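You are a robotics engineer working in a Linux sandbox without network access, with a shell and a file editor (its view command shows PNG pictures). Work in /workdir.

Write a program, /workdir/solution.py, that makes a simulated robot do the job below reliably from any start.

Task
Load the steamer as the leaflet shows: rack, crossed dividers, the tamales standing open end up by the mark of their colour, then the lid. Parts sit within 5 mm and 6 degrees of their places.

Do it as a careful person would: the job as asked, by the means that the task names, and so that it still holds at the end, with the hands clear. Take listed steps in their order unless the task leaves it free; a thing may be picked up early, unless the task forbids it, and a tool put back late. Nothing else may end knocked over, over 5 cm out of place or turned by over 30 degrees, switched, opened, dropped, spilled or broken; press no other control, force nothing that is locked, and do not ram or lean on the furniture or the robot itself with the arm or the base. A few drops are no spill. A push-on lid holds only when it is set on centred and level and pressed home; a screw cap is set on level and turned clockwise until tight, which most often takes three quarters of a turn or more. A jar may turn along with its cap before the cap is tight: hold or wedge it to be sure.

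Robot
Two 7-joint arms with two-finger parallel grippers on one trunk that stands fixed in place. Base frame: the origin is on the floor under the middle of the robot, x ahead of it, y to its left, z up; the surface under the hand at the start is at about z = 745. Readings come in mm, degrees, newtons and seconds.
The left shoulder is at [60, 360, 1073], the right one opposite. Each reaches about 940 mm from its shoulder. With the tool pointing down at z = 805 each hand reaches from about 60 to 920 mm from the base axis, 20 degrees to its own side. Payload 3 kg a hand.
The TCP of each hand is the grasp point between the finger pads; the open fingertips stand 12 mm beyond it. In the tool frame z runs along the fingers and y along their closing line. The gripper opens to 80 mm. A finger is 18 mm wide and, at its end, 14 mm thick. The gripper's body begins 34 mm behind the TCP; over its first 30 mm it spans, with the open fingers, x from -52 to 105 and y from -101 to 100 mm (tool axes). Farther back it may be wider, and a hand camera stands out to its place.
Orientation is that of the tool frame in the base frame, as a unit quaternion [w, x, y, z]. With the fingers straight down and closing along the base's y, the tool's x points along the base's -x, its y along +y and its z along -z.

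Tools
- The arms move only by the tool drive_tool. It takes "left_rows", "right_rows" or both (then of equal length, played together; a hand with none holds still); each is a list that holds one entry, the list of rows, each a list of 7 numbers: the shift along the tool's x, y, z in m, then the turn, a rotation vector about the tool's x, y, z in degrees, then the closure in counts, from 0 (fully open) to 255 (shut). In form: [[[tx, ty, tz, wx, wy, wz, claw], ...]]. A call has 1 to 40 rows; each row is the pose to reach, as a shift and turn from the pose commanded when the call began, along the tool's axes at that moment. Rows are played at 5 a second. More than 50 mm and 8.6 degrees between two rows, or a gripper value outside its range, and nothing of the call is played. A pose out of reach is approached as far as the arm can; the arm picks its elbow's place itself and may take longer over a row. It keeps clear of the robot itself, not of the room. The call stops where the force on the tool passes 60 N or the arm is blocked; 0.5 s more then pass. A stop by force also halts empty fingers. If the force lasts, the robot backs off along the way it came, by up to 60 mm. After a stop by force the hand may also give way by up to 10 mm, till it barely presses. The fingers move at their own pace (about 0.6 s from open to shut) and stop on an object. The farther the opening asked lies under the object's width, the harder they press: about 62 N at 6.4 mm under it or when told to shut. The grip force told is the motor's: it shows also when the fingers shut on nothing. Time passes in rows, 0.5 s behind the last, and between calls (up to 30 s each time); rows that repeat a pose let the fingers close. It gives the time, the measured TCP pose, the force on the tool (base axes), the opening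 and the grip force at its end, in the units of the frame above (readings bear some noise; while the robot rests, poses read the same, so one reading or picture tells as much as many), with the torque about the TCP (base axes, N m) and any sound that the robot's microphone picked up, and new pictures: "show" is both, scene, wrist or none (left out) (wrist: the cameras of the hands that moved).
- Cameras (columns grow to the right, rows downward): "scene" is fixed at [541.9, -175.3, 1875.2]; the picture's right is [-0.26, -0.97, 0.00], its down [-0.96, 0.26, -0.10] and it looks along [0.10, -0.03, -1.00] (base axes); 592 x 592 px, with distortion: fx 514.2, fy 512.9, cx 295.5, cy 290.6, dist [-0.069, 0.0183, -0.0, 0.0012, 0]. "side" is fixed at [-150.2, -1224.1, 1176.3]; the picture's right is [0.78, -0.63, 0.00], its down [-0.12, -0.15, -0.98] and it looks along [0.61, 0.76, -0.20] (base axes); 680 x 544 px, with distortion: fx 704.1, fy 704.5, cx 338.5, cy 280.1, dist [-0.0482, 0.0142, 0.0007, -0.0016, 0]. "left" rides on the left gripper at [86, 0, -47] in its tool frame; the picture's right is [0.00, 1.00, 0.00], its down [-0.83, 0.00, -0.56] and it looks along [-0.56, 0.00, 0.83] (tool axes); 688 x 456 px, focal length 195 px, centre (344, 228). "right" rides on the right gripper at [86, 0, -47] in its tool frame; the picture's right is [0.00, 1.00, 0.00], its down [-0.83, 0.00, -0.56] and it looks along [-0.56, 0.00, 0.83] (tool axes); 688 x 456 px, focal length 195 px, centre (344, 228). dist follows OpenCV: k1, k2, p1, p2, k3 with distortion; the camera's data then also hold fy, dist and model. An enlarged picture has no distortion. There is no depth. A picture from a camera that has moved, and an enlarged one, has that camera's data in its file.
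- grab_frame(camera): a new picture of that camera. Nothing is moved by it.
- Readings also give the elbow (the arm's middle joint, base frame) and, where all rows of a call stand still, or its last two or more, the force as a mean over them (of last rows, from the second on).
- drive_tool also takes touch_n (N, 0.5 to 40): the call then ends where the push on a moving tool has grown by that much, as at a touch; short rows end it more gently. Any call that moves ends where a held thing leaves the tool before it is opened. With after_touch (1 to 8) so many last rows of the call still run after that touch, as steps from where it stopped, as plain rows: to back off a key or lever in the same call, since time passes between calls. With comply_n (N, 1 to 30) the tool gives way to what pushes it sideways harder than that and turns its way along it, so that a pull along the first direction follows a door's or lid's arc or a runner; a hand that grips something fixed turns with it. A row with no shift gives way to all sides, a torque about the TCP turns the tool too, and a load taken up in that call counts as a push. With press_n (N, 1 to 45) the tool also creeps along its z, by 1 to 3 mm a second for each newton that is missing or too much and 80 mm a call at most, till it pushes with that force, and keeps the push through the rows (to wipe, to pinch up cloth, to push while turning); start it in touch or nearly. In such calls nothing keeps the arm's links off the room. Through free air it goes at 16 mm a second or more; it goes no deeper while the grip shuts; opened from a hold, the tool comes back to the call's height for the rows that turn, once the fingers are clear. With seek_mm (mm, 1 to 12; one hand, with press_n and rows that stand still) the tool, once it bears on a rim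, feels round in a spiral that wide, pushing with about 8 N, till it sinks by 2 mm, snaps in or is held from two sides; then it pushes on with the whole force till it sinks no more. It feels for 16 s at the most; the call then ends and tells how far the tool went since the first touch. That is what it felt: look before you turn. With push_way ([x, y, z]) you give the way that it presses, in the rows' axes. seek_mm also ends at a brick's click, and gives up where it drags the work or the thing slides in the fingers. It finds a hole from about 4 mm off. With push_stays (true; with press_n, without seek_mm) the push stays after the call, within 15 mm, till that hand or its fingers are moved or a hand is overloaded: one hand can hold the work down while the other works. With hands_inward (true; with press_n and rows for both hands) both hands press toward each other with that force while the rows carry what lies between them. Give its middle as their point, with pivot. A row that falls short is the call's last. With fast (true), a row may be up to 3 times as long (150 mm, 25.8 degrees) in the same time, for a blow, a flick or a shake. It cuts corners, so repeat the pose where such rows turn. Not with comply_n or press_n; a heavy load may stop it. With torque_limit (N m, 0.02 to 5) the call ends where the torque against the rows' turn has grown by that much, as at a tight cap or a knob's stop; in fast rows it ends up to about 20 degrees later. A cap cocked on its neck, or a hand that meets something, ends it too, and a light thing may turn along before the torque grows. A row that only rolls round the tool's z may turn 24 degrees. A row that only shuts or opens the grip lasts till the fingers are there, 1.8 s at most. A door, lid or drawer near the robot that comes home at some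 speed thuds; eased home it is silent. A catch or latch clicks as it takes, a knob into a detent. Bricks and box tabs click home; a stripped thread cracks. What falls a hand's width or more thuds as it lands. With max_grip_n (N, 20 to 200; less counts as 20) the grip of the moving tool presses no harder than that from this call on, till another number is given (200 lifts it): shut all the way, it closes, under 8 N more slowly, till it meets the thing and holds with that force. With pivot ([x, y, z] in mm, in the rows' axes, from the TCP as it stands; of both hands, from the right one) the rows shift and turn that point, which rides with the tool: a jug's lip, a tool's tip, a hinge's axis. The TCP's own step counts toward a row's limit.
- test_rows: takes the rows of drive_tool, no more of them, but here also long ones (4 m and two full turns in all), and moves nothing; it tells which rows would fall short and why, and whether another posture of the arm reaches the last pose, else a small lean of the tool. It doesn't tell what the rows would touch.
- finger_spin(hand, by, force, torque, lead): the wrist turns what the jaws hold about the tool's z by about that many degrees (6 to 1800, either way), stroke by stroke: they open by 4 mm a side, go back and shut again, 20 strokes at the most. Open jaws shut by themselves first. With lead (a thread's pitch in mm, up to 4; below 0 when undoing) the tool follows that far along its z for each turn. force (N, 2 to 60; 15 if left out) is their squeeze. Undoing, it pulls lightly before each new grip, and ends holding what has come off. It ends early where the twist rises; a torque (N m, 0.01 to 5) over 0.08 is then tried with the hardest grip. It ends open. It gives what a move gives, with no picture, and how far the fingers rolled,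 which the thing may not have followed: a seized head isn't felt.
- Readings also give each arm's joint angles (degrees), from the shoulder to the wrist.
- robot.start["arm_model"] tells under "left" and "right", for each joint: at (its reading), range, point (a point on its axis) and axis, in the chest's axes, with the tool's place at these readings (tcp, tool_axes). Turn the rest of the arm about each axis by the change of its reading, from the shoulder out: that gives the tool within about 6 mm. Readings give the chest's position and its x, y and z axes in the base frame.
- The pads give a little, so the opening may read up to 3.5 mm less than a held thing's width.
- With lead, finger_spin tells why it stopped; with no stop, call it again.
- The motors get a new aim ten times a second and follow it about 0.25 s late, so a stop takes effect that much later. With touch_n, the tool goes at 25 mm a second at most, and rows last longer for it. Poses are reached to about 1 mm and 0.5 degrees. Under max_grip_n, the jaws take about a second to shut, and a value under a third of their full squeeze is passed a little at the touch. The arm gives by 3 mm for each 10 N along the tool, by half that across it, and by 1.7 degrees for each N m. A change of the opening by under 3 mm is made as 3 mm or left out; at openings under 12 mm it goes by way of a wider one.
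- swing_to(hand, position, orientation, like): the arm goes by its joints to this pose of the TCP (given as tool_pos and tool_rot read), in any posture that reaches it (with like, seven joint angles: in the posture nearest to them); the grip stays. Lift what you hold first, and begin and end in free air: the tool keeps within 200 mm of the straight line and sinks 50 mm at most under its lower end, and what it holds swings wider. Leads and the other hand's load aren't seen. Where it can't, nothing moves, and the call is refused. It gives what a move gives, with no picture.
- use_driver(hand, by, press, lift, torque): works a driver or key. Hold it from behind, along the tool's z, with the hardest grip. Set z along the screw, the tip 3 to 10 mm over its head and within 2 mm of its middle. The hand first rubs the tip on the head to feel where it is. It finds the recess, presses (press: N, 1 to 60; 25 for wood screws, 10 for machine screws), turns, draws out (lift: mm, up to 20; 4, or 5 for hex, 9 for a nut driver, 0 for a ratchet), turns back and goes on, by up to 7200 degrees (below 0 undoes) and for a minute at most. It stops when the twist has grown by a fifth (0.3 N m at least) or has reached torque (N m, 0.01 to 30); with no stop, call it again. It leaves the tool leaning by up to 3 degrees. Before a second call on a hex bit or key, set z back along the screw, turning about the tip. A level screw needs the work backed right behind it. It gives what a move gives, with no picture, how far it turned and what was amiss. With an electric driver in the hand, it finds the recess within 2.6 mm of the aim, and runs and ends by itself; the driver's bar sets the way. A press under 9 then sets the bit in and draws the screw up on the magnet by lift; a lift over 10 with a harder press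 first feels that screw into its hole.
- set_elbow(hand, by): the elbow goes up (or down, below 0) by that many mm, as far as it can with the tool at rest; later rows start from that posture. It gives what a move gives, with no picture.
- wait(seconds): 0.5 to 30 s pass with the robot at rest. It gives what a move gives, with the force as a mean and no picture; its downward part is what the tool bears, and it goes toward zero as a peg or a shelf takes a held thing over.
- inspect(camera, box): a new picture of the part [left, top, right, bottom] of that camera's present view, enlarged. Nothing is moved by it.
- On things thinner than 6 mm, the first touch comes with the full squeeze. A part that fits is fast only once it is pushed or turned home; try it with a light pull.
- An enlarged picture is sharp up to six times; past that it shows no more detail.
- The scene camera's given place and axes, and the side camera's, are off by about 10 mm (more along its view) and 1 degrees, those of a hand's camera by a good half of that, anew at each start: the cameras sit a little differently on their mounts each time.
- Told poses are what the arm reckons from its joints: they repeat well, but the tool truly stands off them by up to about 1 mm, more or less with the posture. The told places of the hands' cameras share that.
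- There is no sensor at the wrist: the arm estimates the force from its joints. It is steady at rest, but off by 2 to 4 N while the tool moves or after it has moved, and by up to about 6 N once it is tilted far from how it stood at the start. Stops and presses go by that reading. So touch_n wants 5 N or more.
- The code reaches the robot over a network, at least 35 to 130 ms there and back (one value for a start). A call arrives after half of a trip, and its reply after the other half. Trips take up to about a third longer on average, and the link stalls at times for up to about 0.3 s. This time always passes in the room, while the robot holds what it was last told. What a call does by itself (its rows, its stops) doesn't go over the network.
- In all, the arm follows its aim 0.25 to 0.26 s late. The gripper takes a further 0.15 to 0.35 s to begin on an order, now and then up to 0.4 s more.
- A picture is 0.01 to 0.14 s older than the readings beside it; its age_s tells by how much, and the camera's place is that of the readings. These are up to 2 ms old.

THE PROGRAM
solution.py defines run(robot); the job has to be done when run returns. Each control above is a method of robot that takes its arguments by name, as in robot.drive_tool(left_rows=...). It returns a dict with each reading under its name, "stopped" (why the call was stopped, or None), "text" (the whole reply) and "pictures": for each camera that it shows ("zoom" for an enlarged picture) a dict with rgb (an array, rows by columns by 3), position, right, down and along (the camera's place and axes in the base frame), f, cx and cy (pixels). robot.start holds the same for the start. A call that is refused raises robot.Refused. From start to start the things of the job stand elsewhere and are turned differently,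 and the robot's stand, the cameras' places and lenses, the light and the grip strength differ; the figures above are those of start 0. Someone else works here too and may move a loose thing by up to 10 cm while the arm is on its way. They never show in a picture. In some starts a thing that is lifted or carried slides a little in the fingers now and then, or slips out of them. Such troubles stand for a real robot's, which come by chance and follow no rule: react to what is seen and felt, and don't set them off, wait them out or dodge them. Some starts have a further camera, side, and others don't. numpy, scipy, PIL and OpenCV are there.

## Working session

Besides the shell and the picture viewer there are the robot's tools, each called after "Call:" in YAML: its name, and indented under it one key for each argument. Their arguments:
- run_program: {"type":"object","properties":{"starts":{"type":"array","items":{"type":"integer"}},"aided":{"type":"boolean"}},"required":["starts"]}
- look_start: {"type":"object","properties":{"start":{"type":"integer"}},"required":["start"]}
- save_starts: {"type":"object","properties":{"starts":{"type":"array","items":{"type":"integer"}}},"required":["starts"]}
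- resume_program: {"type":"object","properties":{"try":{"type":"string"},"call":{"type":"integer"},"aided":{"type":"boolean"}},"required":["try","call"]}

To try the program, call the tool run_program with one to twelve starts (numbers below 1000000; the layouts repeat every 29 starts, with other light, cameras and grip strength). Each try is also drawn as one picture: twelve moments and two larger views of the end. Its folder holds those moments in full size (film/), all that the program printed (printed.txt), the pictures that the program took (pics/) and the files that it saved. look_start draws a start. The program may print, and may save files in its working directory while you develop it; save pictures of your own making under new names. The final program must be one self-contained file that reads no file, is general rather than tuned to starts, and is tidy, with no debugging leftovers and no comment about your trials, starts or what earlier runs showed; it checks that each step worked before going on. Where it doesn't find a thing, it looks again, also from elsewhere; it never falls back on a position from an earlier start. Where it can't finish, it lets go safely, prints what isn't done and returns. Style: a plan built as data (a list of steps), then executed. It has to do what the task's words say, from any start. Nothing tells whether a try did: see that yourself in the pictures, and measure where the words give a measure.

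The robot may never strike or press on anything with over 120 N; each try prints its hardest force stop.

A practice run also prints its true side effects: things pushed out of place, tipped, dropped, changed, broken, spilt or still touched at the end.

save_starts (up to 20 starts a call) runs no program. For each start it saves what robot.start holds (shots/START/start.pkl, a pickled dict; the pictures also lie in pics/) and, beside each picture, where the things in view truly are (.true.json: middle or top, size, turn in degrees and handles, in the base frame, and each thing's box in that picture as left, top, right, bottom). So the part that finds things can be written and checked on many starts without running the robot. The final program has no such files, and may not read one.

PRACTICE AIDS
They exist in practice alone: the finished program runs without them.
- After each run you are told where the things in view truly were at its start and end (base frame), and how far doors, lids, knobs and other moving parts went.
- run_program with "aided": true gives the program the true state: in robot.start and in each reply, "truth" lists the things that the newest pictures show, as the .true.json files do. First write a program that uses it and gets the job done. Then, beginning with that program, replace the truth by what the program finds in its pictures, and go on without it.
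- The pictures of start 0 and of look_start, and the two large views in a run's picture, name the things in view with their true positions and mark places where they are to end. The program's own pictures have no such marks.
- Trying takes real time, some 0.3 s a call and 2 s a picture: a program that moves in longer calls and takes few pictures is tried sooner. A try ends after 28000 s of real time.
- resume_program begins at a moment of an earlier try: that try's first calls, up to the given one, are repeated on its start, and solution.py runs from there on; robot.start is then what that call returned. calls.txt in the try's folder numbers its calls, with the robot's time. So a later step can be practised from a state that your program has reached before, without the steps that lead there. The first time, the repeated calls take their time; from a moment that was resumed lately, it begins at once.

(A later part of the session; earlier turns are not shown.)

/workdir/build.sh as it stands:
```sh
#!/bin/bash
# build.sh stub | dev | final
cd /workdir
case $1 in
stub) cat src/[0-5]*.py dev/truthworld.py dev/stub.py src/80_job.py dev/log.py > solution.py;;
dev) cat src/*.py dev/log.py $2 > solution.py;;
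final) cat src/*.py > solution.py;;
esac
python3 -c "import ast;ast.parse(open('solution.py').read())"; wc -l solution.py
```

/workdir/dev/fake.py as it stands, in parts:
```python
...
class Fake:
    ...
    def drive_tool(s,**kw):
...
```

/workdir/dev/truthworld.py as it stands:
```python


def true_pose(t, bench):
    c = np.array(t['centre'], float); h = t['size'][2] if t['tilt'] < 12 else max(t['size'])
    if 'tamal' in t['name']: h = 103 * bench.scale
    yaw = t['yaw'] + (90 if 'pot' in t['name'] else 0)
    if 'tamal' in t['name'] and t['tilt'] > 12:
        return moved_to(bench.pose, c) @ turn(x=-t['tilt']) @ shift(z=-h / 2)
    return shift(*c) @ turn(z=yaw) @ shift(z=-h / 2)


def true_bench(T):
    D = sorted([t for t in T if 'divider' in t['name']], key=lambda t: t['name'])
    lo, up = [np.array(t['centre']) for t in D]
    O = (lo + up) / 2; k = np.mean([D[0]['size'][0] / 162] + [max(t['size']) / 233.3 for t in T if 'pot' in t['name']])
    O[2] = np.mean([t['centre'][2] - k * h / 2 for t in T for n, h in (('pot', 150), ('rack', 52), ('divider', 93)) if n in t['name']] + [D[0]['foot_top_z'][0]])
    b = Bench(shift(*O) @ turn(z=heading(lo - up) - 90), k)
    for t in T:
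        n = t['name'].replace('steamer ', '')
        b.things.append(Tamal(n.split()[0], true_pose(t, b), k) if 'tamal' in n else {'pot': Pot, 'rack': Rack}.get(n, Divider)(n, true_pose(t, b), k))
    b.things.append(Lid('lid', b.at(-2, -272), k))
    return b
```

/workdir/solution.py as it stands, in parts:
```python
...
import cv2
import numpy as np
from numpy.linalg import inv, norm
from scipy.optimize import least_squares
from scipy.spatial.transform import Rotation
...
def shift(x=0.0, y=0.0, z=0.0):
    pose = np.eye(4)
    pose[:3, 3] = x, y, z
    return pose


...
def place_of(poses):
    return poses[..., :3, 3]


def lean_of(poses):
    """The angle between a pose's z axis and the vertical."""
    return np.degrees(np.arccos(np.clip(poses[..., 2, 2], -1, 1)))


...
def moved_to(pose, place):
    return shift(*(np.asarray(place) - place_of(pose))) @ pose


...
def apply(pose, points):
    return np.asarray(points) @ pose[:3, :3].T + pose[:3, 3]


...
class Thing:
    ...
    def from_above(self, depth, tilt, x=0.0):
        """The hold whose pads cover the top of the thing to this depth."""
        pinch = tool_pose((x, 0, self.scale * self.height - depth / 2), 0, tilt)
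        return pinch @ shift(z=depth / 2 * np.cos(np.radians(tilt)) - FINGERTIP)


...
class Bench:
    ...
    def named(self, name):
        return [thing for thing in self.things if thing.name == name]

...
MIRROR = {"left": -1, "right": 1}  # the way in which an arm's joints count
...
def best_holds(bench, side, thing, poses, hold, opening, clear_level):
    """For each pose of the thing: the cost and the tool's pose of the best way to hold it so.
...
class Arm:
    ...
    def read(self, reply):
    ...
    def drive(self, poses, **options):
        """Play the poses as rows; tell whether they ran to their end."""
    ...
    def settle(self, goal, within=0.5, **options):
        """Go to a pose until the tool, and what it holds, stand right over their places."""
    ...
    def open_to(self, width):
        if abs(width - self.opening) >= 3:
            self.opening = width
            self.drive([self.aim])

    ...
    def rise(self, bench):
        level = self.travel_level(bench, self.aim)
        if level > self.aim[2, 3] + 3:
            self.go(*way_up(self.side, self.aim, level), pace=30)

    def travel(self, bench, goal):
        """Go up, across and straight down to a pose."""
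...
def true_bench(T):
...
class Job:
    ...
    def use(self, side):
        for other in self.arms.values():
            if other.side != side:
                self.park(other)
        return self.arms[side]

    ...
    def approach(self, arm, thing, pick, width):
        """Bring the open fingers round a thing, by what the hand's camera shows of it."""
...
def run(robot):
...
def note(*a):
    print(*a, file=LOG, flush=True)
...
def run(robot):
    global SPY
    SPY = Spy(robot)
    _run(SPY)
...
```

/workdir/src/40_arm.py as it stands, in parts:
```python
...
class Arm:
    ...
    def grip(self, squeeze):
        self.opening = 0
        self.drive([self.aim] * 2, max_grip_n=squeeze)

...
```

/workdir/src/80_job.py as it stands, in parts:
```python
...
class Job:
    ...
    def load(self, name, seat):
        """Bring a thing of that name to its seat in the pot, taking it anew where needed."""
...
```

Call:
run_program:
  starts: [61,90,36]
  aided: true

```text
start 61: the program ran to its end; ended at 263 s after 168 calls; force stops 0; side effects: ts tamal green0 broken; ts tamal green1 broken; ts tamal green2 broken; ts tamal red0 broken; ts tamal red1 broken; ts tamal pink0 broken; picture: runs/024_start61/film.png
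truly, at the start (base frame, mm): steamer pot middle [720.0, -81.0, 840.0], turned -94.0 degrees; steamer rack middle [826.0, 174.0, 790.0], turned -91.0 degrees; lower divider middle [819.0, 48.0, 811.0], turned -1.0 degrees; upper divider middle [815.0, -225.0, 811.0], turned -1.0 degrees; green tamal middle [612.0, -408.0, 816.0], turned -91.0 degrees; green tamal middle [614.0, -270.0, 816.0], turned -91.0 degrees; green tamal middle [688.0, 163.0, 816.0], turned -91.0 degrees; red tamal middle [681.0, -340.0, 816.0], turned -91.0 degrees; red tamal middle [687.0, 94.0, 816.0], turned -91.0 degrees; red tamal middle [622.0, 233.0, 816.0], turned -91.0 degrees; pink tamal middle [682.0, -271.0, 816.0], turned -91.0 degrees; pink tamal middle [724.0, 310.0, 806.0], turned 142.0 degrees; pink tamal middle [621.0, 164.0, 816.0], turned -91.0 degrees; yellow tamal middle [706.0, -441.0, 816.0], turned -84.0 degrees; yellow tamal middle [613.0, -339.0, 816.0], turned -91.0 degrees; yellow tamal middle [620.0, 95.0, 816.0], turned -91.0 degrees
truly, at the end (base frame, mm): steamer pot middle [720.0, -81.0, 840.0], turned -94.0 degrees; steamer rack middle [826.0, 174.0, 790.0], turned -91.0 degrees; lower divider middle [819.0, 48.0, 811.0], turned -1.0 degrees; upper divider middle [815.0, -225.0, 811.0], turned -1.0 degrees; green tamal middle [613.0, -408.0, 816.0], turned -90.0 degrees; green tamal middle [612.0, -271.0, 816.0], turned -92.0 degrees; green tamal middle [690.0, 163.0, 816.0], turned -91.0 degrees; red tamal middle [681.0, -340.0, 816.0], turned -90.0 degrees; red tamal middle [685.0, 94.0, 816.0], turned -91.0 degrees; red tamal middle [622.0, 233.0, 816.0], turned -91.0 degrees; pink tamal middle [681.0, -271.0, 816.0], turned -92.0 degrees;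 pink tamal middle [724.0, 310.0, 806.0], turned 142.0 degrees; pink tamal middle [621.0, 164.0, 816.0], turned -91.0 degrees; yellow tamal middle [705.0, -441.0, 816.0], turned -84.0 degrees; yellow tamal middle [613.0, -340.0, 816.0], turned -90.0 degrees; yellow tamal middle [620.0, 95.0, 816.0], turned -91.0 degrees
dith 17.7/21S 22.4/0 22.4/0
dith 17.7/21S 23.1/0 23.1/0
near 28.2/1 17.7/22S 22.1/0 22.1/0
marg 26.9/0 22.4/0S 22.4/0 22.4/0
off 17.7/22S 23.1/0 23.1/0
over 19.0/22 23.8/0 23.8/0
m100 17.0/18S 22.4/0 22.4/0
off 17.3/21S 22.4/0 22.4/0
marg 26.9/0 21.1/36 22.4/0 22.4/0
ramp 16.7/18S 22.8/0 22.8/0
{'near': [3, 1], 'marg': [3, 2], 'm20': [3, 0], 'm100': [3, 1], 'off': [3, 2], 'over': [3, 1], 'dith': [2, 2], 'ramp': [4, 1]}

start 90: the program ran to its end; ended at 303 s after 207 calls; force stops 0; side effects: ts tamal green0 broken; ts tamal green1 broken; ts tamal green2 broken; ts tamal red0 broken; ts tamal red1 broken; ts tamal pink0 broken; picture: runs/024_start90/film.png
truly, at the start (base frame, mm): steamer pot middle [720.0, -81.0, 840.0], turned -94.0 degrees; steamer rack middle [826.0, 174.0, 790.0], turned -91.0 degrees; lower divider middle [819.0, 48.0, 811.0], turned -1.0 degrees; upper divider middle [815.0, -225.0, 811.0], turned -1.0 degrees; green tamal middle [612.0, -408.0, 816.0], turned -91.0 degrees; green tamal middle [614.0, -270.0, 816.0], turned -91.0 degrees; green tamal middle [688.0, 163.0, 816.0], turned -91.0 degrees; red tamal middle [681.0, -340.0, 816.0], turned -91.0 degrees; red tamal middle [687.0, 94.0, 816.0], turned -91.0 degrees; red tamal middle [622.0, 233.0, 816.0], turned -91.0 degrees; pink tamal middle [682.0, -271.0, 816.0], turned -91.0 degrees; pink tamal middle [724.0, 310.0, 806.0],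 turned 142.0 degrees; pink tamal middle [621.0, 164.0, 816.0], turned -91.0 degrees; yellow tamal middle [706.0, -441.0, 816.0], turned -84.0 degrees; yellow tamal middle [613.0, -339.0, 816.0], turned -91.0 degrees; yellow tamal middle [620.0, 95.0, 816.0], turned -91.0 degrees
truly, at the end (base frame, mm): steamer pot middle [720.0, -81.0, 840.0], turned -94.0 degrees; steamer rack middle [826.0, 174.0, 790.0], turned -91.0 degrees; lower divider middle [819.0, 48.0, 811.0], turned -1.0 degrees; upper divider middle [815.0, -225.0, 811.0], turned -1.0 degrees; green tamal middle [612.0, -408.0, 816.0], turned -90.0 degrees; green tamal middle [615.0, -270.0, 816.0], turned -92.0 degrees; green tamal middle [686.0, 163.0, 816.0], turned -91.0 degrees; red tamal middle [680.0, -340.0, 816.0], turned -90.0 degrees; red tamal middle [689.0, 93.0, 816.0], turned -91.0 degrees; red tamal middle [622.0, 233.0, 816.0], turned -91.0 degrees; pink tamal middle [680.0, -271.0, 816.0], turned -92.0 degrees; pink tamal middle [724.0, 310.0, 806.0], turned 142.0 degrees; pink tamal middle [621.0, 164.0, 816.0], turned -91.0 degrees; yellow tamal middle [711.0, -440.0, 816.0], turned -84.0 degrees; yellow tamal middle [615.0, -339.0, 816.0], turned -90.0 degrees; yellow tamal middle [620.0, 95.0, 816.0], turned -91.0 degrees
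m100 22.5/0S 22.5/0 22.5/0
ramp 23.0/49S 22.8/0 22.8/1
near 28.8/0 17.4/26S 22.5/0 22.5/0
off 17.6/30S 22.8/0 22.8/0
ramp 22.8/0S 22.8/0 22.8/0
m20 21.6/53 22.8/0 22.8/0
off 16.8/25S 22.7/0 22.7/0
dith 22.4/0S 22.4/0 22.4/0
near 28.4/0 16.7/24S 22.8/0 22.8/0
over 23.8/0 23.8/0 23.8/0
{'near': [4, 2], 'marg': [5, 0], 'm20': [4, 1], 'm100': [4, 1], 'off': [3, 2], 'over': [5, 1], 'dith': [5, 1], 'ramp': [2, 2]}

start 36: the program ran to its end; ended at 395 s after 251 calls; force stops 0; side effects: ts tamal green0 broken; ts tamal green1 broken; ts tamal green2 broken; ts tamal red0 broken; ts tamal red1 broken; ts tamal pink0 broken; picture: runs/024_start36/film.png
truly, at the start (base frame, mm): steamer pot middle [773.0, -39.0, 828.0], turned -90.0 degrees; steamer rack middle [852.0, 235.0, 776.0], turned -90.0 degrees; lower divider middle [847.0, 104.0, 798.0], turned 0.0 degrees; upper divider middle [849.0, -182.0, 798.0], turned 0.0 degrees; green tamal middle [672.0, -401.0, 803.0], turned 136.0 degrees; green tamal middle [642.0, -229.0, 803.0], turned -90.0 degrees; green tamal middle [709.0, 222.0, 803.0], turned -90.0 degrees; red tamal middle [712.0, -301.0, 803.0], turned -90.0 degrees; red tamal middle [710.0, 150.0, 803.0], turned -90.0 degrees; red tamal middle [639.0, 293.0, 803.0], turned -90.0 degrees; pink tamal middle [712.0, -229.0, 803.0], turned -90.0 degrees; pink tamal middle [707.0, 334.0, 803.0], turned -178.0 degrees; pink tamal middle [639.0, 221.0, 803.0], turned -90.0 degrees; yellow tamal middle [766.0, -425.0, 803.0], turned -106.0 degrees; yellow tamal middle [642.0, -301.0, 803.0], turned -90.0 degrees; yellow tamal middle [640.0, 150.0, 803.0], turned -90.0 degrees
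truly, at the end (base frame, mm): steamer pot middle [773.0, -39.0, 828.0], turned -90.0 degrees; steamer rack middle [852.0, 235.0, 776.0], turned -90.0 degrees; lower divider middle [847.0, 104.0, 798.0], turned 0.0 degrees; upper divider middle [849.0, -182.0, 798.0], turned 0.0 degrees; green tamal middle [672.0, -401.0, 803.0], turned 136.0 degrees; green tamal middle [641.0, -229.0, 803.0], turned -91.0 degrees; green tamal middle [709.0, 221.0, 803.0], turned -90.0 degrees; red tamal middle [712.0, -301.0, 803.0], turned -91.0 degrees; red tamal middle [708.0, 151.0, 803.0], turned -89.0 degrees; red tamal middle [639.0, 293.0, 803.0], turned -90.0 degrees; pink tamal middle [711.0, -229.0, 803.0], turned -91.0 degrees; pink tamal middle [707.0, 334.0, 803.0], turned -178.0 degrees; pink tamal middle [640.0, 224.0, 803.0], turned -89.0 degrees; yellow tamal middle [766.0, -425.0, 803.0], turned -104.0 degrees; yellow tamal middle [640.0, -301.0, 803.0], turned -91.0 degrees; yellow tamal middle [639.0, 150.0, 803.0], turned -90.0 degrees
dith 17.4/20S 23.3/0 23.3/0
m100 23.7/0S 23.7/1 23.7/0
marg 27.8/0 17.8/21S 24.1/0 24.1/0
ramp 20.7/37S 23.7/0 23.7/0
dith 17.8/19S 23.3/0 23.3/0
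ramp 17.8/21S 24.1/0 24.1/0
near 28.9/0 17.8/22S 23.7/0 23.7/0
over 25.2/1 24.8/1 24.8/1
m100 17.8/21S 24.1/0 24.1/0
{'near': [6, 1], 'marg': [7, 1], 'm20': [6, 0], 'm100': [7, 2], 'off': [6, 0], 'over': [6, 1], 'dith': [2, 2], 'ramp': [3, 2]}
```

```bash
cd /workdir && for s in 61 90 36; do echo $s; grep -E "^(near|marg|m20|m100|off|over|dith|ramp)" runs/024_start$s/log.txt | awk '{printf "%s %s %s | ", $1,$(NF-2),$NF}'; echo; done; python3 - <<'EOF'
import pickle
for s in (3,61,90):
    o=pickle.load(open(f'/workdir/runs/021_start{s}/grip.pkl','rb'))
    o=sorted([x for x in o if not x[-1]],key=lambda x:x[3])
    print(s,*['%.1f:%.1f/%.1f'%(x[3],*x[7][1]) for x in o[::(4 if s==3 else 1)]])
EOF
```

```text
61
ramp 23.8/10 23.8/11 | m20 24.1/9 24.1/8 | dith 17.7/21S 22.4/0 | m100 22.4/11 22.4/12 | near 22.8/7 22.8/8 | marg 22.8/7 23.1/8 | over 23.8/2 23.8/2 | off 22.8/7 23.1/8 | m100 22.8/7 22.8/6 | over 24.1/1 24.1/2 | ramp 22.8/7 22.8/7 | dith 17.7/21S 23.1/0 | near 17.7/22S 22.1/0 | m20 24.1/12 23.8/10 | marg 22.4/0S 22.4/0 | off 17.7/22S 23.1/0 | over 19.0/22 23.8/0 | m100 17.0/18S 22.4/0 | off 17.3/21S 22.4/0 | m20 23.5/9 23.5/9 | ramp 23.8/7 23.8/7 | marg 21.1/36 22.4/0 | near 21.8/10S 21.8/11 | ramp 16.7/18S 22.8/0 | 
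90
m100 22.5/0S 22.5/0 | over 24.4/12 24.4/12 | m20 24.4/13 23.7/14 | ramp 23.0/49S 22.8/1 | near 17.4/26S 22.5/0 | off 17.6/30S 22.8/0 | dith 22.5/18S 22.5/18 | marg 23.0/11 23.0/11 | off 23.0/11 23.0/10 | near 23.0/10 23.0/10 | over 23.9/4 23.9/4 | marg 23.2/9 23.2/10 | m20 23.4/8 23.4/8 | dith 23.5/7 23.5/7 | m100 23.0/12 23.0/11 | ramp 22.8/0S 22.8/0 | marg 22.3/4S 22.5/6 | dith 22.1/10S 22.1/10 | m20 21.6/53 22.8/0 | m100 22.3/14S 22.3/14 | over 23.8/3 23.8/3 | off 16.8/25S 22.7/0 | near 23.5/14 23.5/14 | over 24.1/4 24.1/4 | m100 23.1/10 23.1/11 | m20 23.1/10 23.1/11 | marg 23.4/8 23.4/8 | dith 22.4/0S 22.4/0 | near 16.7/24S 22.8/0 | marg 21.1/14S 21.1/14 | dith 21.8/8 21.8/8 | over 23.8/0 23.8/0 | 
36
dith 17.4/20S 23.3/0 | ramp 24.4/9 24.4/9 | m100 23.7/0S 23.7/0 | m20 24.4/9 24.4/9 | off 24.8/7 24.8/8 | near 24.4/10 24.4/9 | marg 24.4/6 24.8/7 | over 25.2/3 25.2/2 | m100 23.7/9 23.7/9 | marg 17.8/21S 24.1/0 | m20 24.8/12 24.8/11 | ramp 20.7/37S 23.7/0 | dith 17.8/19S 23.3/0 | off 24.8/9 24.8/9 | over 23.7/8 23.7/8 | near 23.7/9S 23.7/8 | marg 24.1/8 24.1/8 | m100 24.1/8 24.1/8 | over 25.2/1 24.8/3 | m20 24.1/8 24.1/9 | ramp 17.8/21S 24.1/0 | near 17.8/22S 23.7/0 | off 25.2/9 25.2/9 | marg 24.8/9 24.8/9 | off 22.6/13S 23.7/4 | over 25.2/1 24.8/1 | m20 25.2/11 24.4/9 | near 24.8/7 24.8/8 | m100 24.4/9 24.4/9 | near 24.8/7 24.8/8 | m100 24.4/9 24.4/9 | over 25.2/4 25.2/4 | marg 24.4/8 24.4/7 | off 24.8/6 24.8/6 | m20 24.4/8 24.4/8 | m20 24.4/9 24.4/9 | off 24.4/7 24.4/6 | marg 24.8/6 24.8/6 | m100 24.4/8 24.4/9 | near 24.8/7 24.8/7 | over 25.2/3 25.2/4 | marg 24.4/7 24.4/7 | m100 17.8/21S 24.1/0 | 
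3 22.6:25.2/15.9 22.7:25.0/16.7 22.7:25.0/11.9 22.8:24.7/13.1 22.8:25.0/11.7 22.9:25.0/15.6 22.9:25.2/11.5 23.0:25.0/15.0 23.0:25.4/11.1 23.0:25.2/11.7 23.1:25.4/13.6 23.2:25.6/16.1 23.2:25.2/13.7 23.2:25.4/11.8 23.2:25.5/10.2 23.3:25.4/11.8 23.4:25.4/11.9 23.5:25.4/10.3 23.5:25.7/11.6 23.6:25.4/11.5 23.6:25.2/11.3 23.6:25.5/9.3 23.7:25.4/12.2 23.8:25.4/11.7 23.8:25.4/9.9 23.9:25.2/7.9 23.9:25.5/7.7 24.0:25.4/11.5 24.0:25.5/9.4 24.0:25.5/10.0 24.1:25.7/9.0 24.1:25.5/7.7 24.2:25.7/8.0 24.2:25.7/8.3 24.3:25.5/8.3 24.3:25.7/8.1 24.4:25.4/7.4 24.4:25.7/7.8 24.5:25.7/8.0 24.6:25.9/8.4
61 22.7:23.5/9.3 23.0:24.1/6.7 23.2:24.1/10.1 23.6:24.1/8.8 23.8:24.5/8.0 23.9:24.8/5.0 24.1:24.5/7.1 24.2:25.2/5.8 24.2:24.5/7.3 24.2:24.5/7.7 24.3:25.2/6.0 24.5:24.8/7.9
90 22.7:24.2/12.1 23.8:24.6/13.6 24.0:24.8/12.1 24.1:25.1/8.6 24.2:24.9/11.4 24.3:25.1/10.8 24.3:25.3/7.4 24.5:25.3/7.3
```

```bash
cd /workdir && ./build.sh stub && cat >> solution.py <<'EOF'
def _run(robot):
    job = Job(robot); R = robot.robot
    seen = {(t['name'], tuple(t['centre'])): t for t in robot.start['truth']}
    job.bench = job.eyes.bench = b = true_bench(list(seen.values()))
    arm = job.use('right')
    def row(ws, dx=0): return R.drive_tool(right_rows=[[[dx/1000*((i+1) % 2),0,0,0,0,0,255*(1-w/80)] for i, w in enumerate(ws)]])
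    def rd(r): return '%.1f/%.0f' % (r['right_gripper_width'], r['right_finger_force']) + ('S' if r['stopped'] else '')
    def two(r):
        a = rd(r); q = R.wait(seconds=1)
        return a + ('>' + rd(q) if abs(q['right_gripper_width'] - r['right_gripper_width']) > .05 or abs(q['right_finger_force'] - r['right_finger_force']) > 2 else '')
    t = b.named('lid')[0]
    c, p = best_holds(b, 'right', t, t.pose[None], t.from_above(10,0), 46, 0)
    job.approach(arm, t, p[0], 31)
    for d in (0, -.3, -.6, -.9, -1.2, -1.6, -2, -2.5, -3.2, .6, 1.2, 1.6, 2, 2.5):
        row([60]); row([50]); print(d, two(row([50 + d])), end=' | ')
    print()
    for d in (-.6, -1.2, -2, .6, 1.2, 2, 2.8):
        row([65]); print(d, two(row([50, 50 + d], 1.5)), end=' | ')
    print()
    row([0]*3)
    for mode in (0, 1.2, 2.4):
        for w in np.arange(32.0, 30.85, -.06):
            row([42]*2); print('%.2f' % w, two(row([w, w + mode], 1.5) if mode else row([w]))[5:], end=' | ')
        print()
    row([47]*2)
EOF
```

```text
992 solution.py
```

Call:
run_program:
  starts: [90]
  aided: true

```text
start 90: the program crashed; ended at 10 s after 9 calls; force stops 0; side effects: none; picture: runs/025_start90/film.png
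truly, at the start (base frame, mm): steamer pot middle [720.0, -81.0, 840.0], turned -94.0 degrees; steamer rack middle [826.0, 174.0, 790.0], turned -91.0 degrees; lower divider middle [819.0, 48.0, 811.0], turned -1.0 degrees; upper divider middle [815.0, -225.0, 811.0], turned -1.0 degrees; green tamal middle [612.0, -408.0, 816.0], turned -91.0 degrees; green tamal middle [614.0, -270.0, 816.0], turned -91.0 degrees; green tamal middle [688.0, 163.0, 816.0], turned -91.0 degrees; red tamal middle [681.0, -340.0, 816.0], turned -91.0 degrees; red tamal middle [687.0, 94.0, 816.0], turned -91.0 degrees; red tamal middle [622.0, 233.0, 816.0], turned -91.0 degrees; pink tamal middle [682.0, -271.0, 816.0], turned -91.0 degrees; pink tamal middle [724.0, 310.0, 806.0], turned 142.0 degrees; pink tamal middle [621.0, 164.0, 816.0], turned -91.0 degrees; yellow tamal middle [706.0, -441.0, 816.0], turned -84.0 degrees; yellow tamal middle [613.0, -339.0, 816.0], turned -91.0 degrees; yellow tamal middle [620.0, 95.0, 816.0], turned -91.0 degrees
truly, at the end (base frame, mm): steamer pot middle [720.0, -81.0, 840.0], turned -94.0 degrees; steamer rack middle [826.0, 174.0, 790.0], turned -91.0 degrees; lower divider middle [819.0, 48.0, 811.0], turned -1.0 degrees; upper divider middle [815.0, -225.0, 811.0], turned -1.0 degrees; green tamal middle [612.0, -408.0, 816.0], turned -91.0 degrees; green tamal middle [614.0, -270.0, 816.0], turned -91.0 degrees; green tamal middle [688.0, 163.0, 816.0], turned -91.0 degrees; red tamal middle [681.0, -340.0, 816.0], turned -91.0 degrees; red tamal middle [687.0, 94.0, 816.0], turned -91.0 degrees; red tamal middle [622.0, 233.0, 816.0], turned -91.0 degrees; pink tamal middle [682.0, -271.0, 816.0], turned -91.0 degrees;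 pink tamal middle [724.0, 310.0, 806.0], turned 142.0 degrees; pink tamal middle [621.0, 164.0, 816.0], turned -91.0 degrees; yellow tamal middle [706.0, -441.0, 816.0], turned -84.0 degrees; yellow tamal middle [613.0, -339.0, 816.0], turned -91.0 degrees; yellow tamal middle [620.0, 95.0, 816.0], turned -91.0 degrees
Traceback (most recent call last):
  File "solution.py", line 992, in run
    _run(SPY)
    ~~~~^^^^^
  File "solution.py", line 1005, in _run
    job.approach(arm, t, p[0], 31)
    ~~~~~~~~~~~~^^^^^^^^^^^^^^^^^^
  File "solution.py", line 986, in _app
    return _approach(self, arm, thing, *a)
  File "solution.py", line 824, in approach
    raise Setback("the %s is not where it was" % thing.name)
<run_path>.Setback: the lid is not where it was
```

```bash
cd /workdir && sed -n 5,22p runs/023_start90/log.txt | cut -c1-120; python3 - <<'EOF'
s=open('solution.py').read()
i=s.index("    def row(ws, dx=0)");body=s[i:]
a=body.index("    t = b.named('lid')");b=body.index("    for d in (0, -.3")
open('solution.py','w').write("import numpy as np\ndef run(R):\n"+body[:a]+body[b:])
EOF
```

```text
5 3.5 l lift_elbow travel park [ 350.  378. 1088.] F [ 0.9  0.  -0.1] w 79.9 q [  3 -59 -12 166   0  62 -45]
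== approach lid right lean 0
6 4.7 r open_to approach [ 482.6 -222.8 1145.5] F [-1.1 -2.3  1.1] w 47.0 q [  8 -21   9 129   3  71  15]
7 8.1 r travel approach [ 811.  -367.4  951.5] F [-2.1 -0.3 -1.3] w 47.0 q [-2 44  2 70 -1 66 -9]
8 9.9 r travel approach [ 811.5 -366.8  868.8] F [-1.3 -2.1  1.5] w 47.0 q [-2 50  2 72 -2 58 -9]
9 inspect right approach
lid [4.  5.5 0. ]
10 12.2 r approach [ 815.2 -361.5  830.9] F [-1.6  0.   2.6] w 47.0 q [-1 54  2 70 -2 55 -9]
11 inspect right approach
lid [3.  1.5 0. ]
12 13.7 r approach [ 815.  -361.3  808.2] F [-1.1 -0.7  2.2] w 47.0 q [-1 57  2 70 -2 54 -9]
13 grab_frame right approach
lid [2.5 4.  0. ]
14 14.6 r settle approach [ 815.  -361.3  808.3] F [-1.1 -0.7  2.3] w 47.0 q [-1 57  2 70 -2 54 -9]
15 143.4 r open_to [ 815.  -361.4  808.5] F [-0.3 -0.7  0.1] w 42.1 q [-1 57  2 70 -2 53 -8]
16 145.6 r rise travel [ 814.7 -361.6  951.6] F [-0.4 -3.1 -1.4] w 42.1 q [-1 45  2 69 -1 66 -8]
17 149.6 r travel [ 612.1 -407.5  951.5] F [ 0.  -0.4  1.4] w 42.1 q [  9  10 -14 125   3  45  74]
18 151.4 r travel [ 612.3 -408.1  870.7] F [-1.2 -0.7  1.5] w 42.1 q [  8  19 -12 126   7  35  71]
```

Call:
resume_program:
  try: "023_start90"
  call: 14

```text
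start 90: the program ran to its end; ended at 376 s after 259 calls; force stops 0; side effects: none; picture: runs/026_start90/film.png
truly, at the start (base frame, mm): steamer pot middle [720.0, -81.0, 840.0], turned -94.0 degrees; steamer rack middle [826.0, 174.0, 790.0], turned -91.0 degrees; lower divider middle [819.0, 48.0, 811.0], turned -1.0 degrees; upper divider middle [815.0, -225.0, 811.0], turned -1.0 degrees; green tamal middle [612.0, -408.0, 816.0], turned -91.0 degrees; green tamal middle [614.0, -270.0, 816.0], turned -91.0 degrees; green tamal middle [688.0, 163.0, 816.0], turned -91.0 degrees; red tamal middle [681.0, -340.0, 816.0], turned -91.0 degrees; red tamal middle [687.0, 94.0, 816.0], turned -91.0 degrees; red tamal middle [622.0, 233.0, 816.0], turned -91.0 degrees; pink tamal middle [682.0, -271.0, 816.0], turned -91.0 degrees; pink tamal middle [724.0, 310.0, 806.0], turned 142.0 degrees; pink tamal middle [621.0, 164.0, 816.0], turned -91.0 degrees; yellow tamal middle [706.0, -441.0, 816.0], turned -84.0 degrees; yellow tamal middle [613.0, -339.0, 816.0], turned -91.0 degrees; yellow tamal middle [620.0, 95.0, 816.0], turned -91.0 degrees
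truly, at the end (base frame, mm): steamer pot middle [720.0, -81.0, 840.0], turned -94.0 degrees; steamer rack middle [826.0, 174.0, 790.0], turned -91.0 degrees; lower divider middle [819.0, 48.0, 811.0], turned -1.0 degrees; upper divider middle [815.0, -225.0, 811.0], turned -1.0 degrees; green tamal middle [612.0, -408.0, 816.0], turned -91.0 degrees; green tamal middle [614.0, -270.0, 816.0], turned -91.0 degrees; green tamal middle [688.0, 163.0, 816.0], turned -91.0 degrees; red tamal middle [681.0, -340.0, 816.0], turned -91.0 degrees; red tamal middle [687.0, 94.0, 816.0], turned -91.0 degrees; red tamal middle [622.0, 233.0, 816.0], turned -91.0 degrees; pink tamal middle [682.0, -271.0, 816.0], turned -91.0 degrees; pink tamal middle [724.0, 310.0, 806.0], turned 142.0 degrees; pink tamal middle [621.0, 164.0, 816.0], turned -91.0 degrees; yellow tamal middle [706.0, -441.0, 816.0], turned -84.0 degrees; yellow tamal middle [613.0, -339.0, 816.0], turned -91.0 degrees; yellow tamal middle [620.0, 95.0, 816.0], turned -91.0 degrees
0 50.0/0 | -0.3 50.0/0 | -0.6 50.0/0 | -0.9 50.0/0 | -1.2 50.0/0 | -1.6 50.0/0 | -2 47.0/0 | -2.5 47.0/0 | -3.2 47.0/0 | 0.6 50.0/0 | 1.2 50.0/0 | 1.6 50.0/0 | 2 53.1/0 | 2.5 53.1/0 | 
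-0.6 50.0/0 | -1.2 49.0/0 | -2 48.0/0 | 0.6 50.0/0 | 1.2 51.0/0 | 2 51.9/0 | 2.8 53.1/0 | 
32.00 1 | 31.94 0 | 31.88 0 | 31.82 0 | 31.76 5 | 31.70 59S | 31.64 5 | 31.58 60>31.2/59 | 31.52 59S | 31.46 60>31.2/59 | 31.40 59S | 31.34 59S | 31.28 17 | 31.22 18 | 31.16 18 | 31.10 18 | 31.04 18 | 30.98 18 | 30.92 18 | 30.86 18 | 
32.00 0 | 31.94 0 | 31.88 0 | 31.82 0 | 31.76 0 | 31.70 0 | 31.64 0 | 31.58 0 | 31.52 0 | 31.46 0 | 31.40 0 | 31.34 0 | 31.28 0 | 31.22 0 | 31.16 0 | 31.10 0 | 31.04 2 | 30.98 1 | 30.92 0 | 30.86 0 | 
32.00 0 | 31.94 0 | 31.88 0 | 31.82 0 | 31.76 0 | 31.70 0 | 31.64 0 | 31.58 0 | 31.52 0 | 31.46 0 | 31.40 0 | 31.34 0 | 31.28 0 | 31.22 0 | 31.16 0 | 31.10 0 | 31.04 0 | 30.98 0 | 30.92 0 | 30.86 0 |
```

```bash
cd /workdir && ./build.sh stub && cat >> solution.py <<'EOF'
def _run(robot):
    job = Job(robot); R = robot.robot
    seen = {(t['name'], tuple(t['centre'])): t for t in robot.start['truth']}
    job.bench = job.eyes.bench = b = true_bench(list(seen.values()))
    rng = np.random.default_rng(int(robot.start['pictures']['left']['rgb'].sum()))
    def row(ws):
        r = R.drive_tool(**{side + '_rows': [[[0,0,0,0,0,0,255*(1-w/80)] for w in ws]]}); arm.read(r)
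        if r['stopped']: arm.aim = moved_to(arm.aim, place_of(arm.pose))
        return rd(r)
    def rd(r): return r[side + '_gripper_width'], r[side + '_finger_force'], 'S' if r['stopped'] else ''
    def close(w): return [row([w])] + [rd(R.wait(seconds=.5)) for j in range(2)]
    def fmt(o): return ' '.join('%.1f/%.1f%s' % x for x in o)
    side = 'right'; arm = job.use(side); arm.robot = R; arm.rise(b); kp = row([0]*3)[1] / 4; print('kp %.1f' % kp)
    for n, t in enumerate([t for t in b.things if 'tamal' in t.name and apply(inv(b.pose), place_of(t.pose))[1] * MIRROR[side] < 0 and lean_of(t.pose) < 5]):
        cc, p = best_holds(b, side, t, t.pose[None], t.from_above(10, 20 * (n % 2)), 44, 0)
        if cc[0] == np.inf: continue
        arm.open_to(42); arm.travel(b, p[0]); arm.settle(p[0])
        w = round(2 * 26 * b.scale) / 2 + .5; fs = {}
        for i in range(30):
            off = rng.normal(0, .4); arm.opening = w + rng.choice([4, 14]); arm.drive([arm.aim, p[0] @ shift(y=off)])
            o = close(w); f = np.mean([x[1] for x in o[1:]]); note(n, w, arm.opening - w, '%.1f' % off, fmt(o))
            if max(x[1] for x in o) > kp * .9 or o[0][2] or (f < .6 and max(fs.get(w, [0])) > 1.8): print('  !', i, w, arm.opening - w, '%.1f' % off, fmt(o)); break
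            fs.setdefault(w, []).append(f)
            if np.mean(fs[w]) < .24 * kp: w -= .5
        else:
            arm.opening = w; o = []
            for d in (shift(y=4), shift(), shift(y=-4), shift()):
                arm.drive([p[0] @ d]); o.append(rd(R.wait(seconds=.5)))
            print('  pry', fmt(o))
        print(t.name[0], *['%.1f: %dx %.1f-%.1f' % (w, len(f), min(f), max(f)) for w, f in fs.items()])
        arm.opening = 42; row([42] * 3)
    arm.rise(b)
EOF
```

```text
992 solution.py
```

Call:
run_program:
  starts: [61,90,36,32]
  aided: true

```text
start 61: the program ran to its end; ended at 209 s after 166 calls; force stops 0; side effects: ts tamal green0 broken; ts tamal yellow1 broken; picture: runs/027_start61/film.png
truly, at the start (base frame, mm): steamer pot middle [720.0, -81.0, 840.0], turned -94.0 degrees; steamer rack middle [826.0, 174.0, 790.0], turned -91.0 degrees; lower divider middle [819.0, 48.0, 811.0], turned -1.0 degrees; upper divider middle [815.0, -225.0, 811.0], turned -1.0 degrees; green tamal middle [612.0, -408.0, 816.0], turned -91.0 degrees; green tamal middle [614.0, -270.0, 816.0], turned -91.0 degrees; green tamal middle [688.0, 163.0, 816.0], turned -91.0 degrees; red tamal middle [681.0, -340.0, 816.0], turned -91.0 degrees; red tamal middle [687.0, 94.0, 816.0], turned -91.0 degrees; red tamal middle [622.0, 233.0, 816.0], turned -91.0 degrees; pink tamal middle [682.0, -271.0, 816.0], turned -91.0 degrees; pink tamal middle [724.0, 310.0, 806.0], turned 142.0 degrees; pink tamal middle [621.0, 164.0, 816.0], turned -91.0 degrees; yellow tamal middle [706.0, -441.0, 816.0], turned -84.0 degrees; yellow tamal middle [613.0, -339.0, 816.0], turned -91.0 degrees; yellow tamal middle [620.0, 95.0, 816.0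], turned -91.0 degrees
truly, at the end (base frame, mm): steamer pot middle [720.0, -81.0, 840.0], turned -94.0 degrees; steamer rack middle [826.0, 174.0, 790.0], turned -91.0 degrees; lower divider middle [819.0, 48.0, 811.0], turned -1.0 degrees; upper divider middle [815.0, -225.0, 811.0], turned -1.0 degrees; green tamal middle [611.0, -408.0, 816.0], turned -91.0 degrees; green tamal middle [614.0, -270.0, 816.0], turned -91.0 degrees; green tamal middle [688.0, 163.0, 816.0], turned -91.0 degrees; red tamal middle [681.0, -340.0, 816.0], turned -91.0 degrees; red tamal middle [687.0, 94.0, 816.0], turned -91.0 degrees; red tamal middle [622.0, 233.0, 816.0], turned -91.0 degrees; pink tamal middle [681.0, -271.0, 816.0], turned -91.0 degrees; pink tamal middle [724.0, 310.0, 806.0], turned 142.0 degrees; pink tamal middle [621.0, 164.0, 816.0], turned -91.0 degrees; yellow tamal middle [706.0, -441.0, 816.0], turned -84.0 degrees; yellow tamal middle [614.0, -338.0, 816.0], turned -91.0 degrees; yellow tamal middle [620.0, 95.0, 816.0], turned -91.0 degrees
kp 8.7
  ! 4 26.0 14.0 -0.4 21.8/23.0 26.2/0.0 26.2/0.1
g 27.0: 1x 0.5-0.5 26.5: 1x 0.4-0.4 26.0: 2x 6.2-6.7
  ! 2 26.0 4.0 -0.4 26.2/2.7S 26.2/2.8 26.2/2.8
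g 27.0: 1x 0.6-0.6 26.5: 1x 1.6-1.6
  ! 6 26.0 14.0 0.5 25.2/6.7S 25.2/6.5 25.2/6.6
r 27.0: 1x 0.1-0.1 26.5: 1x 1.4-1.4 26.0: 4x 5.8-6.5
  ! 2 26.0 4.0 0.1 26.2/2.2S 26.2/2.5 26.2/2.1
p 27.0: 1x 0.2-0.2 26.5: 1x 1.6-1.6
  ! 1 26.5 4.0 0.3 26.5/2.1S 26.5/1.8 26.5/1.6
y 27.0: 1x 0.7-0.7
  ! 11 26.5 14.0 0.1 26.2/0.1 26.2/0.0 26.2/0.0
y 27.0: 1x 1.1-1.1 26.5: 10x 1.2-6.1

start 90: the program ran to its end; ended at 255 s after 210 calls; force stops 0; side effects: ts tamal pink0 broken; ts tamal yellow0 broken; ts tamal yellow1 broken; picture: runs/027_start90/film.png
truly, at the start (base frame, mm): steamer pot middle [720.0, -81.0, 840.0], turned -94.0 degrees; steamer rack middle [826.0, 174.0, 790.0], turned -91.0 degrees; lower divider middle [819.0, 48.0, 811.0], turned -1.0 degrees; upper divider middle [815.0, -225.0, 811.0], turned -1.0 degrees; green tamal middle [612.0, -408.0, 816.0], turned -91.0 degrees; green tamal middle [614.0, -270.0, 816.0], turned -91.0 degrees; green tamal middle [688.0, 163.0, 816.0], turned -91.0 degrees; red tamal middle [681.0, -340.0, 816.0], turned -91.0 degrees; red tamal middle [687.0, 94.0, 816.0], turned -91.0 degrees; red tamal middle [622.0, 233.0, 816.0], turned -91.0 degrees; pink tamal middle [682.0, -271.0, 816.0], turned -91.0 degrees; pink tamal middle [724.0, 310.0, 806.0], turned 142.0 degrees; pink tamal middle [621.0, 164.0, 816.0], turned -91.0 degrees; yellow tamal middle [706.0, -441.0, 816.0], turned -84.0 degrees; yellow tamal middle [613.0, -339.0, 816.0], turned -91.0 degrees; yellow tamal middle [620.0, 95.0, 816.0], turned -91.0 degrees
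truly, at the end (base frame, mm): steamer pot middle [720.0, -81.0, 840.0], turned -94.0 degrees; steamer rack middle [826.0, 174.0, 790.0], turned -91.0 degrees; lower divider middle [819.0, 48.0, 811.0], turned -1.0 degrees; upper divider middle [815.0, -225.0, 811.0], turned -1.0 degrees; green tamal middle [612.0, -408.0, 816.0], turned -91.0 degrees; green tamal middle [615.0, -270.0, 816.0], turned -91.0 degrees; green tamal middle [688.0, 163.0, 816.0], turned -91.0 degrees; red tamal middle [681.0, -340.0, 816.0], turned -91.0 degrees; red tamal middle [687.0, 94.0, 816.0], turned -91.0 degrees; red tamal middle [622.0, 233.0, 816.0], turned -91.0 degrees; pink tamal middle [681.0, -271.0, 816.0], turned -91.0 degrees; pink tamal middle [724.0, 310.0, 806.0], turned 142.0 degrees; pink tamal middle [621.0, 164.0, 816.0], turned -91.0 degrees; yellow tamal middle [708.0, -441.0, 816.0], turned -84.0 degrees; yellow tamal middle [613.0, -339.0, 816.0], turned -91.0 degrees; yellow tamal middle [620.0, 95.0, 816.0], turned -91.0 degrees
kp 12.1
  ! 2 26.5 4.0 -0.5 26.6/1.2S 26.6/1.8 26.6/1.3
g 27.0: 1x 0.9-0.9 26.5: 1x 7.9-7.9
  ! 4 26.5 4.0 -0.6 26.6/1.3S 26.6/1.9 26.6/1.9
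g 27.0: 1x 1.4-1.4 26.5: 3x 2.1-7.4
  ! 2 26.5 14.0 -0.6 26.6/1.9S 26.6/1.1 26.6/1.5
r 27.0: 1x 1.3-1.3 26.5: 1x 7.7-7.7
  ! 6 26.5 4.0 0.4 20.2/20.9S 26.5/0.1 26.5/0.1
p 27.0: 1x 1.4-1.4 26.5: 5x 2.0-7.4
  ! 18 22.5 4.0 -0.2 22.5/2.3S 22.5/1.3 22.5/2.5
y 27.0: 1x 0.3-0.3 26.5: 1x 0.1-0.1 26.0: 1x 0.1-0.1 25.5: 1x 0.0-0.0 25.0: 1x 0.1-0.1 24.5: 1x 0.2-0.2 24.0: 1x 0.1-0.1 23.5: 1x 0.2-0.2 23.0: 1x 1.5-1.5 22.5: 9x 1.8-8.2
  ! 3 26.5 4.0 0.1 26.3/0.1 26.3/0.1 26.3/0.0
y 27.0: 1x 1.7-1.7 26.5: 2x 2.2-7.4

start 36: the program ran to its end; ended at 208 s after 151 calls; force stops 0; side effects: ts tamal yellow0 broken; picture: runs/027_start36/film.png
truly, at the start (base frame, mm): steamer pot middle [773.0, -39.0, 828.0], turned -90.0 degrees; steamer rack middle [852.0, 235.0, 776.0], turned -90.0 degrees; lower divider middle [847.0, 104.0, 798.0], turned 0.0 degrees; upper divider middle [849.0, -182.0, 798.0], turned 0.0 degrees; green tamal middle [672.0, -401.0, 803.0], turned 136.0 degrees; green tamal middle [642.0, -229.0, 803.0], turned -90.0 degrees; green tamal middle [709.0, 222.0, 803.0], turned -90.0 degrees; red tamal middle [712.0, -301.0, 803.0], turned -90.0 degrees; red tamal middle [710.0, 150.0, 803.0], turned -90.0 degrees; red tamal middle [639.0, 293.0, 803.0], turned -90.0 degrees; pink tamal middle [712.0, -229.0, 803.0], turned -90.0 degrees; pink tamal middle [707.0, 334.0, 803.0], turned -178.0 degrees; pink tamal middle [639.0, 221.0, 803.0], turned -90.0 degrees; yellow tamal middle [766.0, -425.0, 803.0], turned -106.0 degrees; yellow tamal middle [642.0, -301.0, 803.0], turned -90.0 degrees; yellow tamal middle [640.0, 150.0, 803.0], turned -90.0 degrees
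truly, at the end (base frame, mm): steamer pot middle [773.0, -39.0, 828.0], turned -90.0 degrees; steamer rack middle [852.0, 235.0, 776.0], turned -90.0 degrees; lower divider middle [847.0, 104.0, 798.0], turned 0.0 degrees; upper divider middle [849.0, -182.0, 798.0], turned 0.0 degrees; green tamal middle [672.0, -401.0, 803.0], turned 136.0 degrees; green tamal middle [642.0, -229.0, 803.0], turned -90.0 degrees; green tamal middle [709.0, 222.0, 803.0], turned -90.0 degrees; red tamal middle [712.0, -301.0, 803.0], turned -90.0 degrees; red tamal middle [710.0, 150.0, 803.0], turned -90.0 degrees; red tamal middle [639.0, 293.0, 803.0], turned -90.0 degrees; pink tamal middle [711.0, -229.0, 803.0], turned -90.0 degrees; pink tamal middle [707.0, 334.0, 803.0], turned -178.0 degrees; pink tamal middle [639.0, 221.0, 803.0], turned -90.0 degrees; yellow tamal middle [766.0, -425.0, 803.0], turned -107.0 degrees; yellow tamal middle [642.0, -301.0, 803.0], turned -90.0 degrees; yellow tamal middle [640.0, 150.0, 803.0], turned -90.0 degrees
kp 10.4
  ! 2 27.5 4.0 0.4 27.4/1.9S 27.4/1.2 27.4/1.9
g 28.0: 1x 0.7-0.7 27.5: 1x 5.7-5.7
  ! 2 27.0 4.0 0.2 27.4/2.2S 27.4/2.9 27.4/2.3
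g 28.0: 1x 0.2-0.2 27.5: 1x 1.1-1.1
  ! 9 27.0 4.0 -0.4 27.4/2.0S 27.4/1.2 27.4/1.6
r 28.0: 1x 0.2-0.2 27.5: 1x 1.1-1.1 27.0: 7x 1.4-7.0
  ! 3 27.0 14.0 -0.4 25.9/6.2S 25.9/6.8 25.9/6.1
p 28.0: 1x 0.2-0.2 27.5: 1x 1.6-1.6 27.0: 1x 5.8-5.8
  ! 4 27.0 14.0 -0.3 27.4/0.1 27.4/0.1 27.4/0.0
y 28.0: 1x 0.1-0.1 27.5: 1x 1.6-1.6 27.0: 2x 1.5-6.8
  ! 2 27.0 14.0 0.8 27.0/2.4S 27.0/1.6 27.0/2.5
y 28.0: 1x 0.1-0.1 27.5: 1x 0.9-0.9

start 32: the program ran to its end; ended at 282 s after 211 calls; force stops 0; side effects: ts tamal pink0 broken; picture: runs/027_start32/film.png
truly, at the start (base frame, mm): steamer pot middle [720.0, -81.0, 840.0], turned -94.0 degrees; steamer rack middle [826.0, 174.0, 790.0], turned -91.0 degrees; lower divider middle [819.0, 48.0, 811.0], turned -1.0 degrees; upper divider middle [815.0, -225.0, 811.0], turned -1.0 degrees; green tamal middle [612.0, -408.0, 816.0], turned -91.0 degrees; green tamal middle [614.0, -270.0, 816.0], turned -91.0 degrees; green tamal middle [688.0, 163.0, 816.0], turned -91.0 degrees; red tamal middle [681.0, -340.0, 816.0], turned -91.0 degrees; red tamal middle [687.0, 94.0, 816.0], turned -91.0 degrees; red tamal middle [622.0, 233.0, 816.0], turned -91.0 degrees; pink tamal middle [682.0, -271.0, 816.0], turned -91.0 degrees; pink tamal middle [724.0, 310.0, 806.0], turned 142.0 degrees; pink tamal middle [621.0, 164.0, 816.0], turned -91.0 degrees; yellow tamal middle [706.0, -441.0, 816.0], turned -84.0 degrees; yellow tamal middle [613.0, -339.0, 816.0], turned -91.0 degrees; yellow tamal middle [620.0, 95.0, 816.0], turned -91.0 degrees
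truly, at the end (base frame, mm): steamer pot middle [720.0, -81.0, 840.0], turned -94.0 degrees; steamer rack middle [826.0, 174.0, 790.0], turned -91.0 degrees; lower divider middle [819.0, 47.0, 811.0], turned -1.0 degrees; upper divider middle [815.0, -225.0, 811.0], turned -1.0 degrees; green tamal middle [612.0, -408.0, 816.0], turned -91.0 degrees; green tamal middle [614.0, -270.0, 816.0], turned -91.0 degrees; green tamal middle [688.0, 163.0, 816.0], turned -91.0 degrees; red tamal middle [681.0, -340.0, 816.0], turned -91.0 degrees; red tamal middle [687.0, 94.0, 816.0], turned -91.0 degrees; red tamal middle [622.0, 233.0, 816.0], turned -91.0 degrees; pink tamal middle [680.0, -271.0, 816.0], turned -90.0 degrees; pink tamal middle [724.0, 310.0, 806.0], turned 142.0 degrees; pink tamal middle [621.0, 164.0, 816.0], turned -91.0 degrees; yellow tamal middle [706.0, -441.0, 816.0], turned -84.0 degrees; yellow tamal middle [614.0, -339.0, 816.0], turned -91.0 degrees; yellow tamal middle [620.0, 95.0, 816.0], turned -91.0 degrees
kp 9.2
  ! 6 26.0 4.0 1.0 25.1/7.3 25.1/8.4 25.1/8.0
g 27.0: 1x 0.0-0.0 26.5: 1x 1.6-1.6 26.0: 4x 6.4-7.3
  ! 3 26.0 4.0 -0.3 25.4/7.4S 25.4/7.1 25.4/7.5
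g 27.0: 1x 0.3-0.3 26.5: 1x 1.4-1.4 26.0: 1x 3.0-3.0
  ! 2 26.0 14.0 -0.7 26.0/2.8S 26.0/2.8 26.0/2.7
r 27.0: 1x 0.2-0.2 26.5: 1x 1.0-1.0
  ! 18 26.5 4.0 0.8 26.4/0.1 26.4/0.1 26.4/0.5
p 27.0: 1x 0.6-0.6 26.5: 17x 1.1-7.3
  ! 5 26.0 4.0 0.6 25.4/6.8S 25.4/7.2 25.4/6.8
y 27.0: 1x 0.3-0.3 26.5: 1x 0.5-0.5 26.0: 3x 2.9-7.4
  ! 3 26.0 4.0 0.7 25.4/6.6S 25.4/7.0 25.4/7.2
y 27.0: 1x 0.1-0.1 26.5: 1x 1.7-1.7 26.0: 1x 3.3-3.3
```

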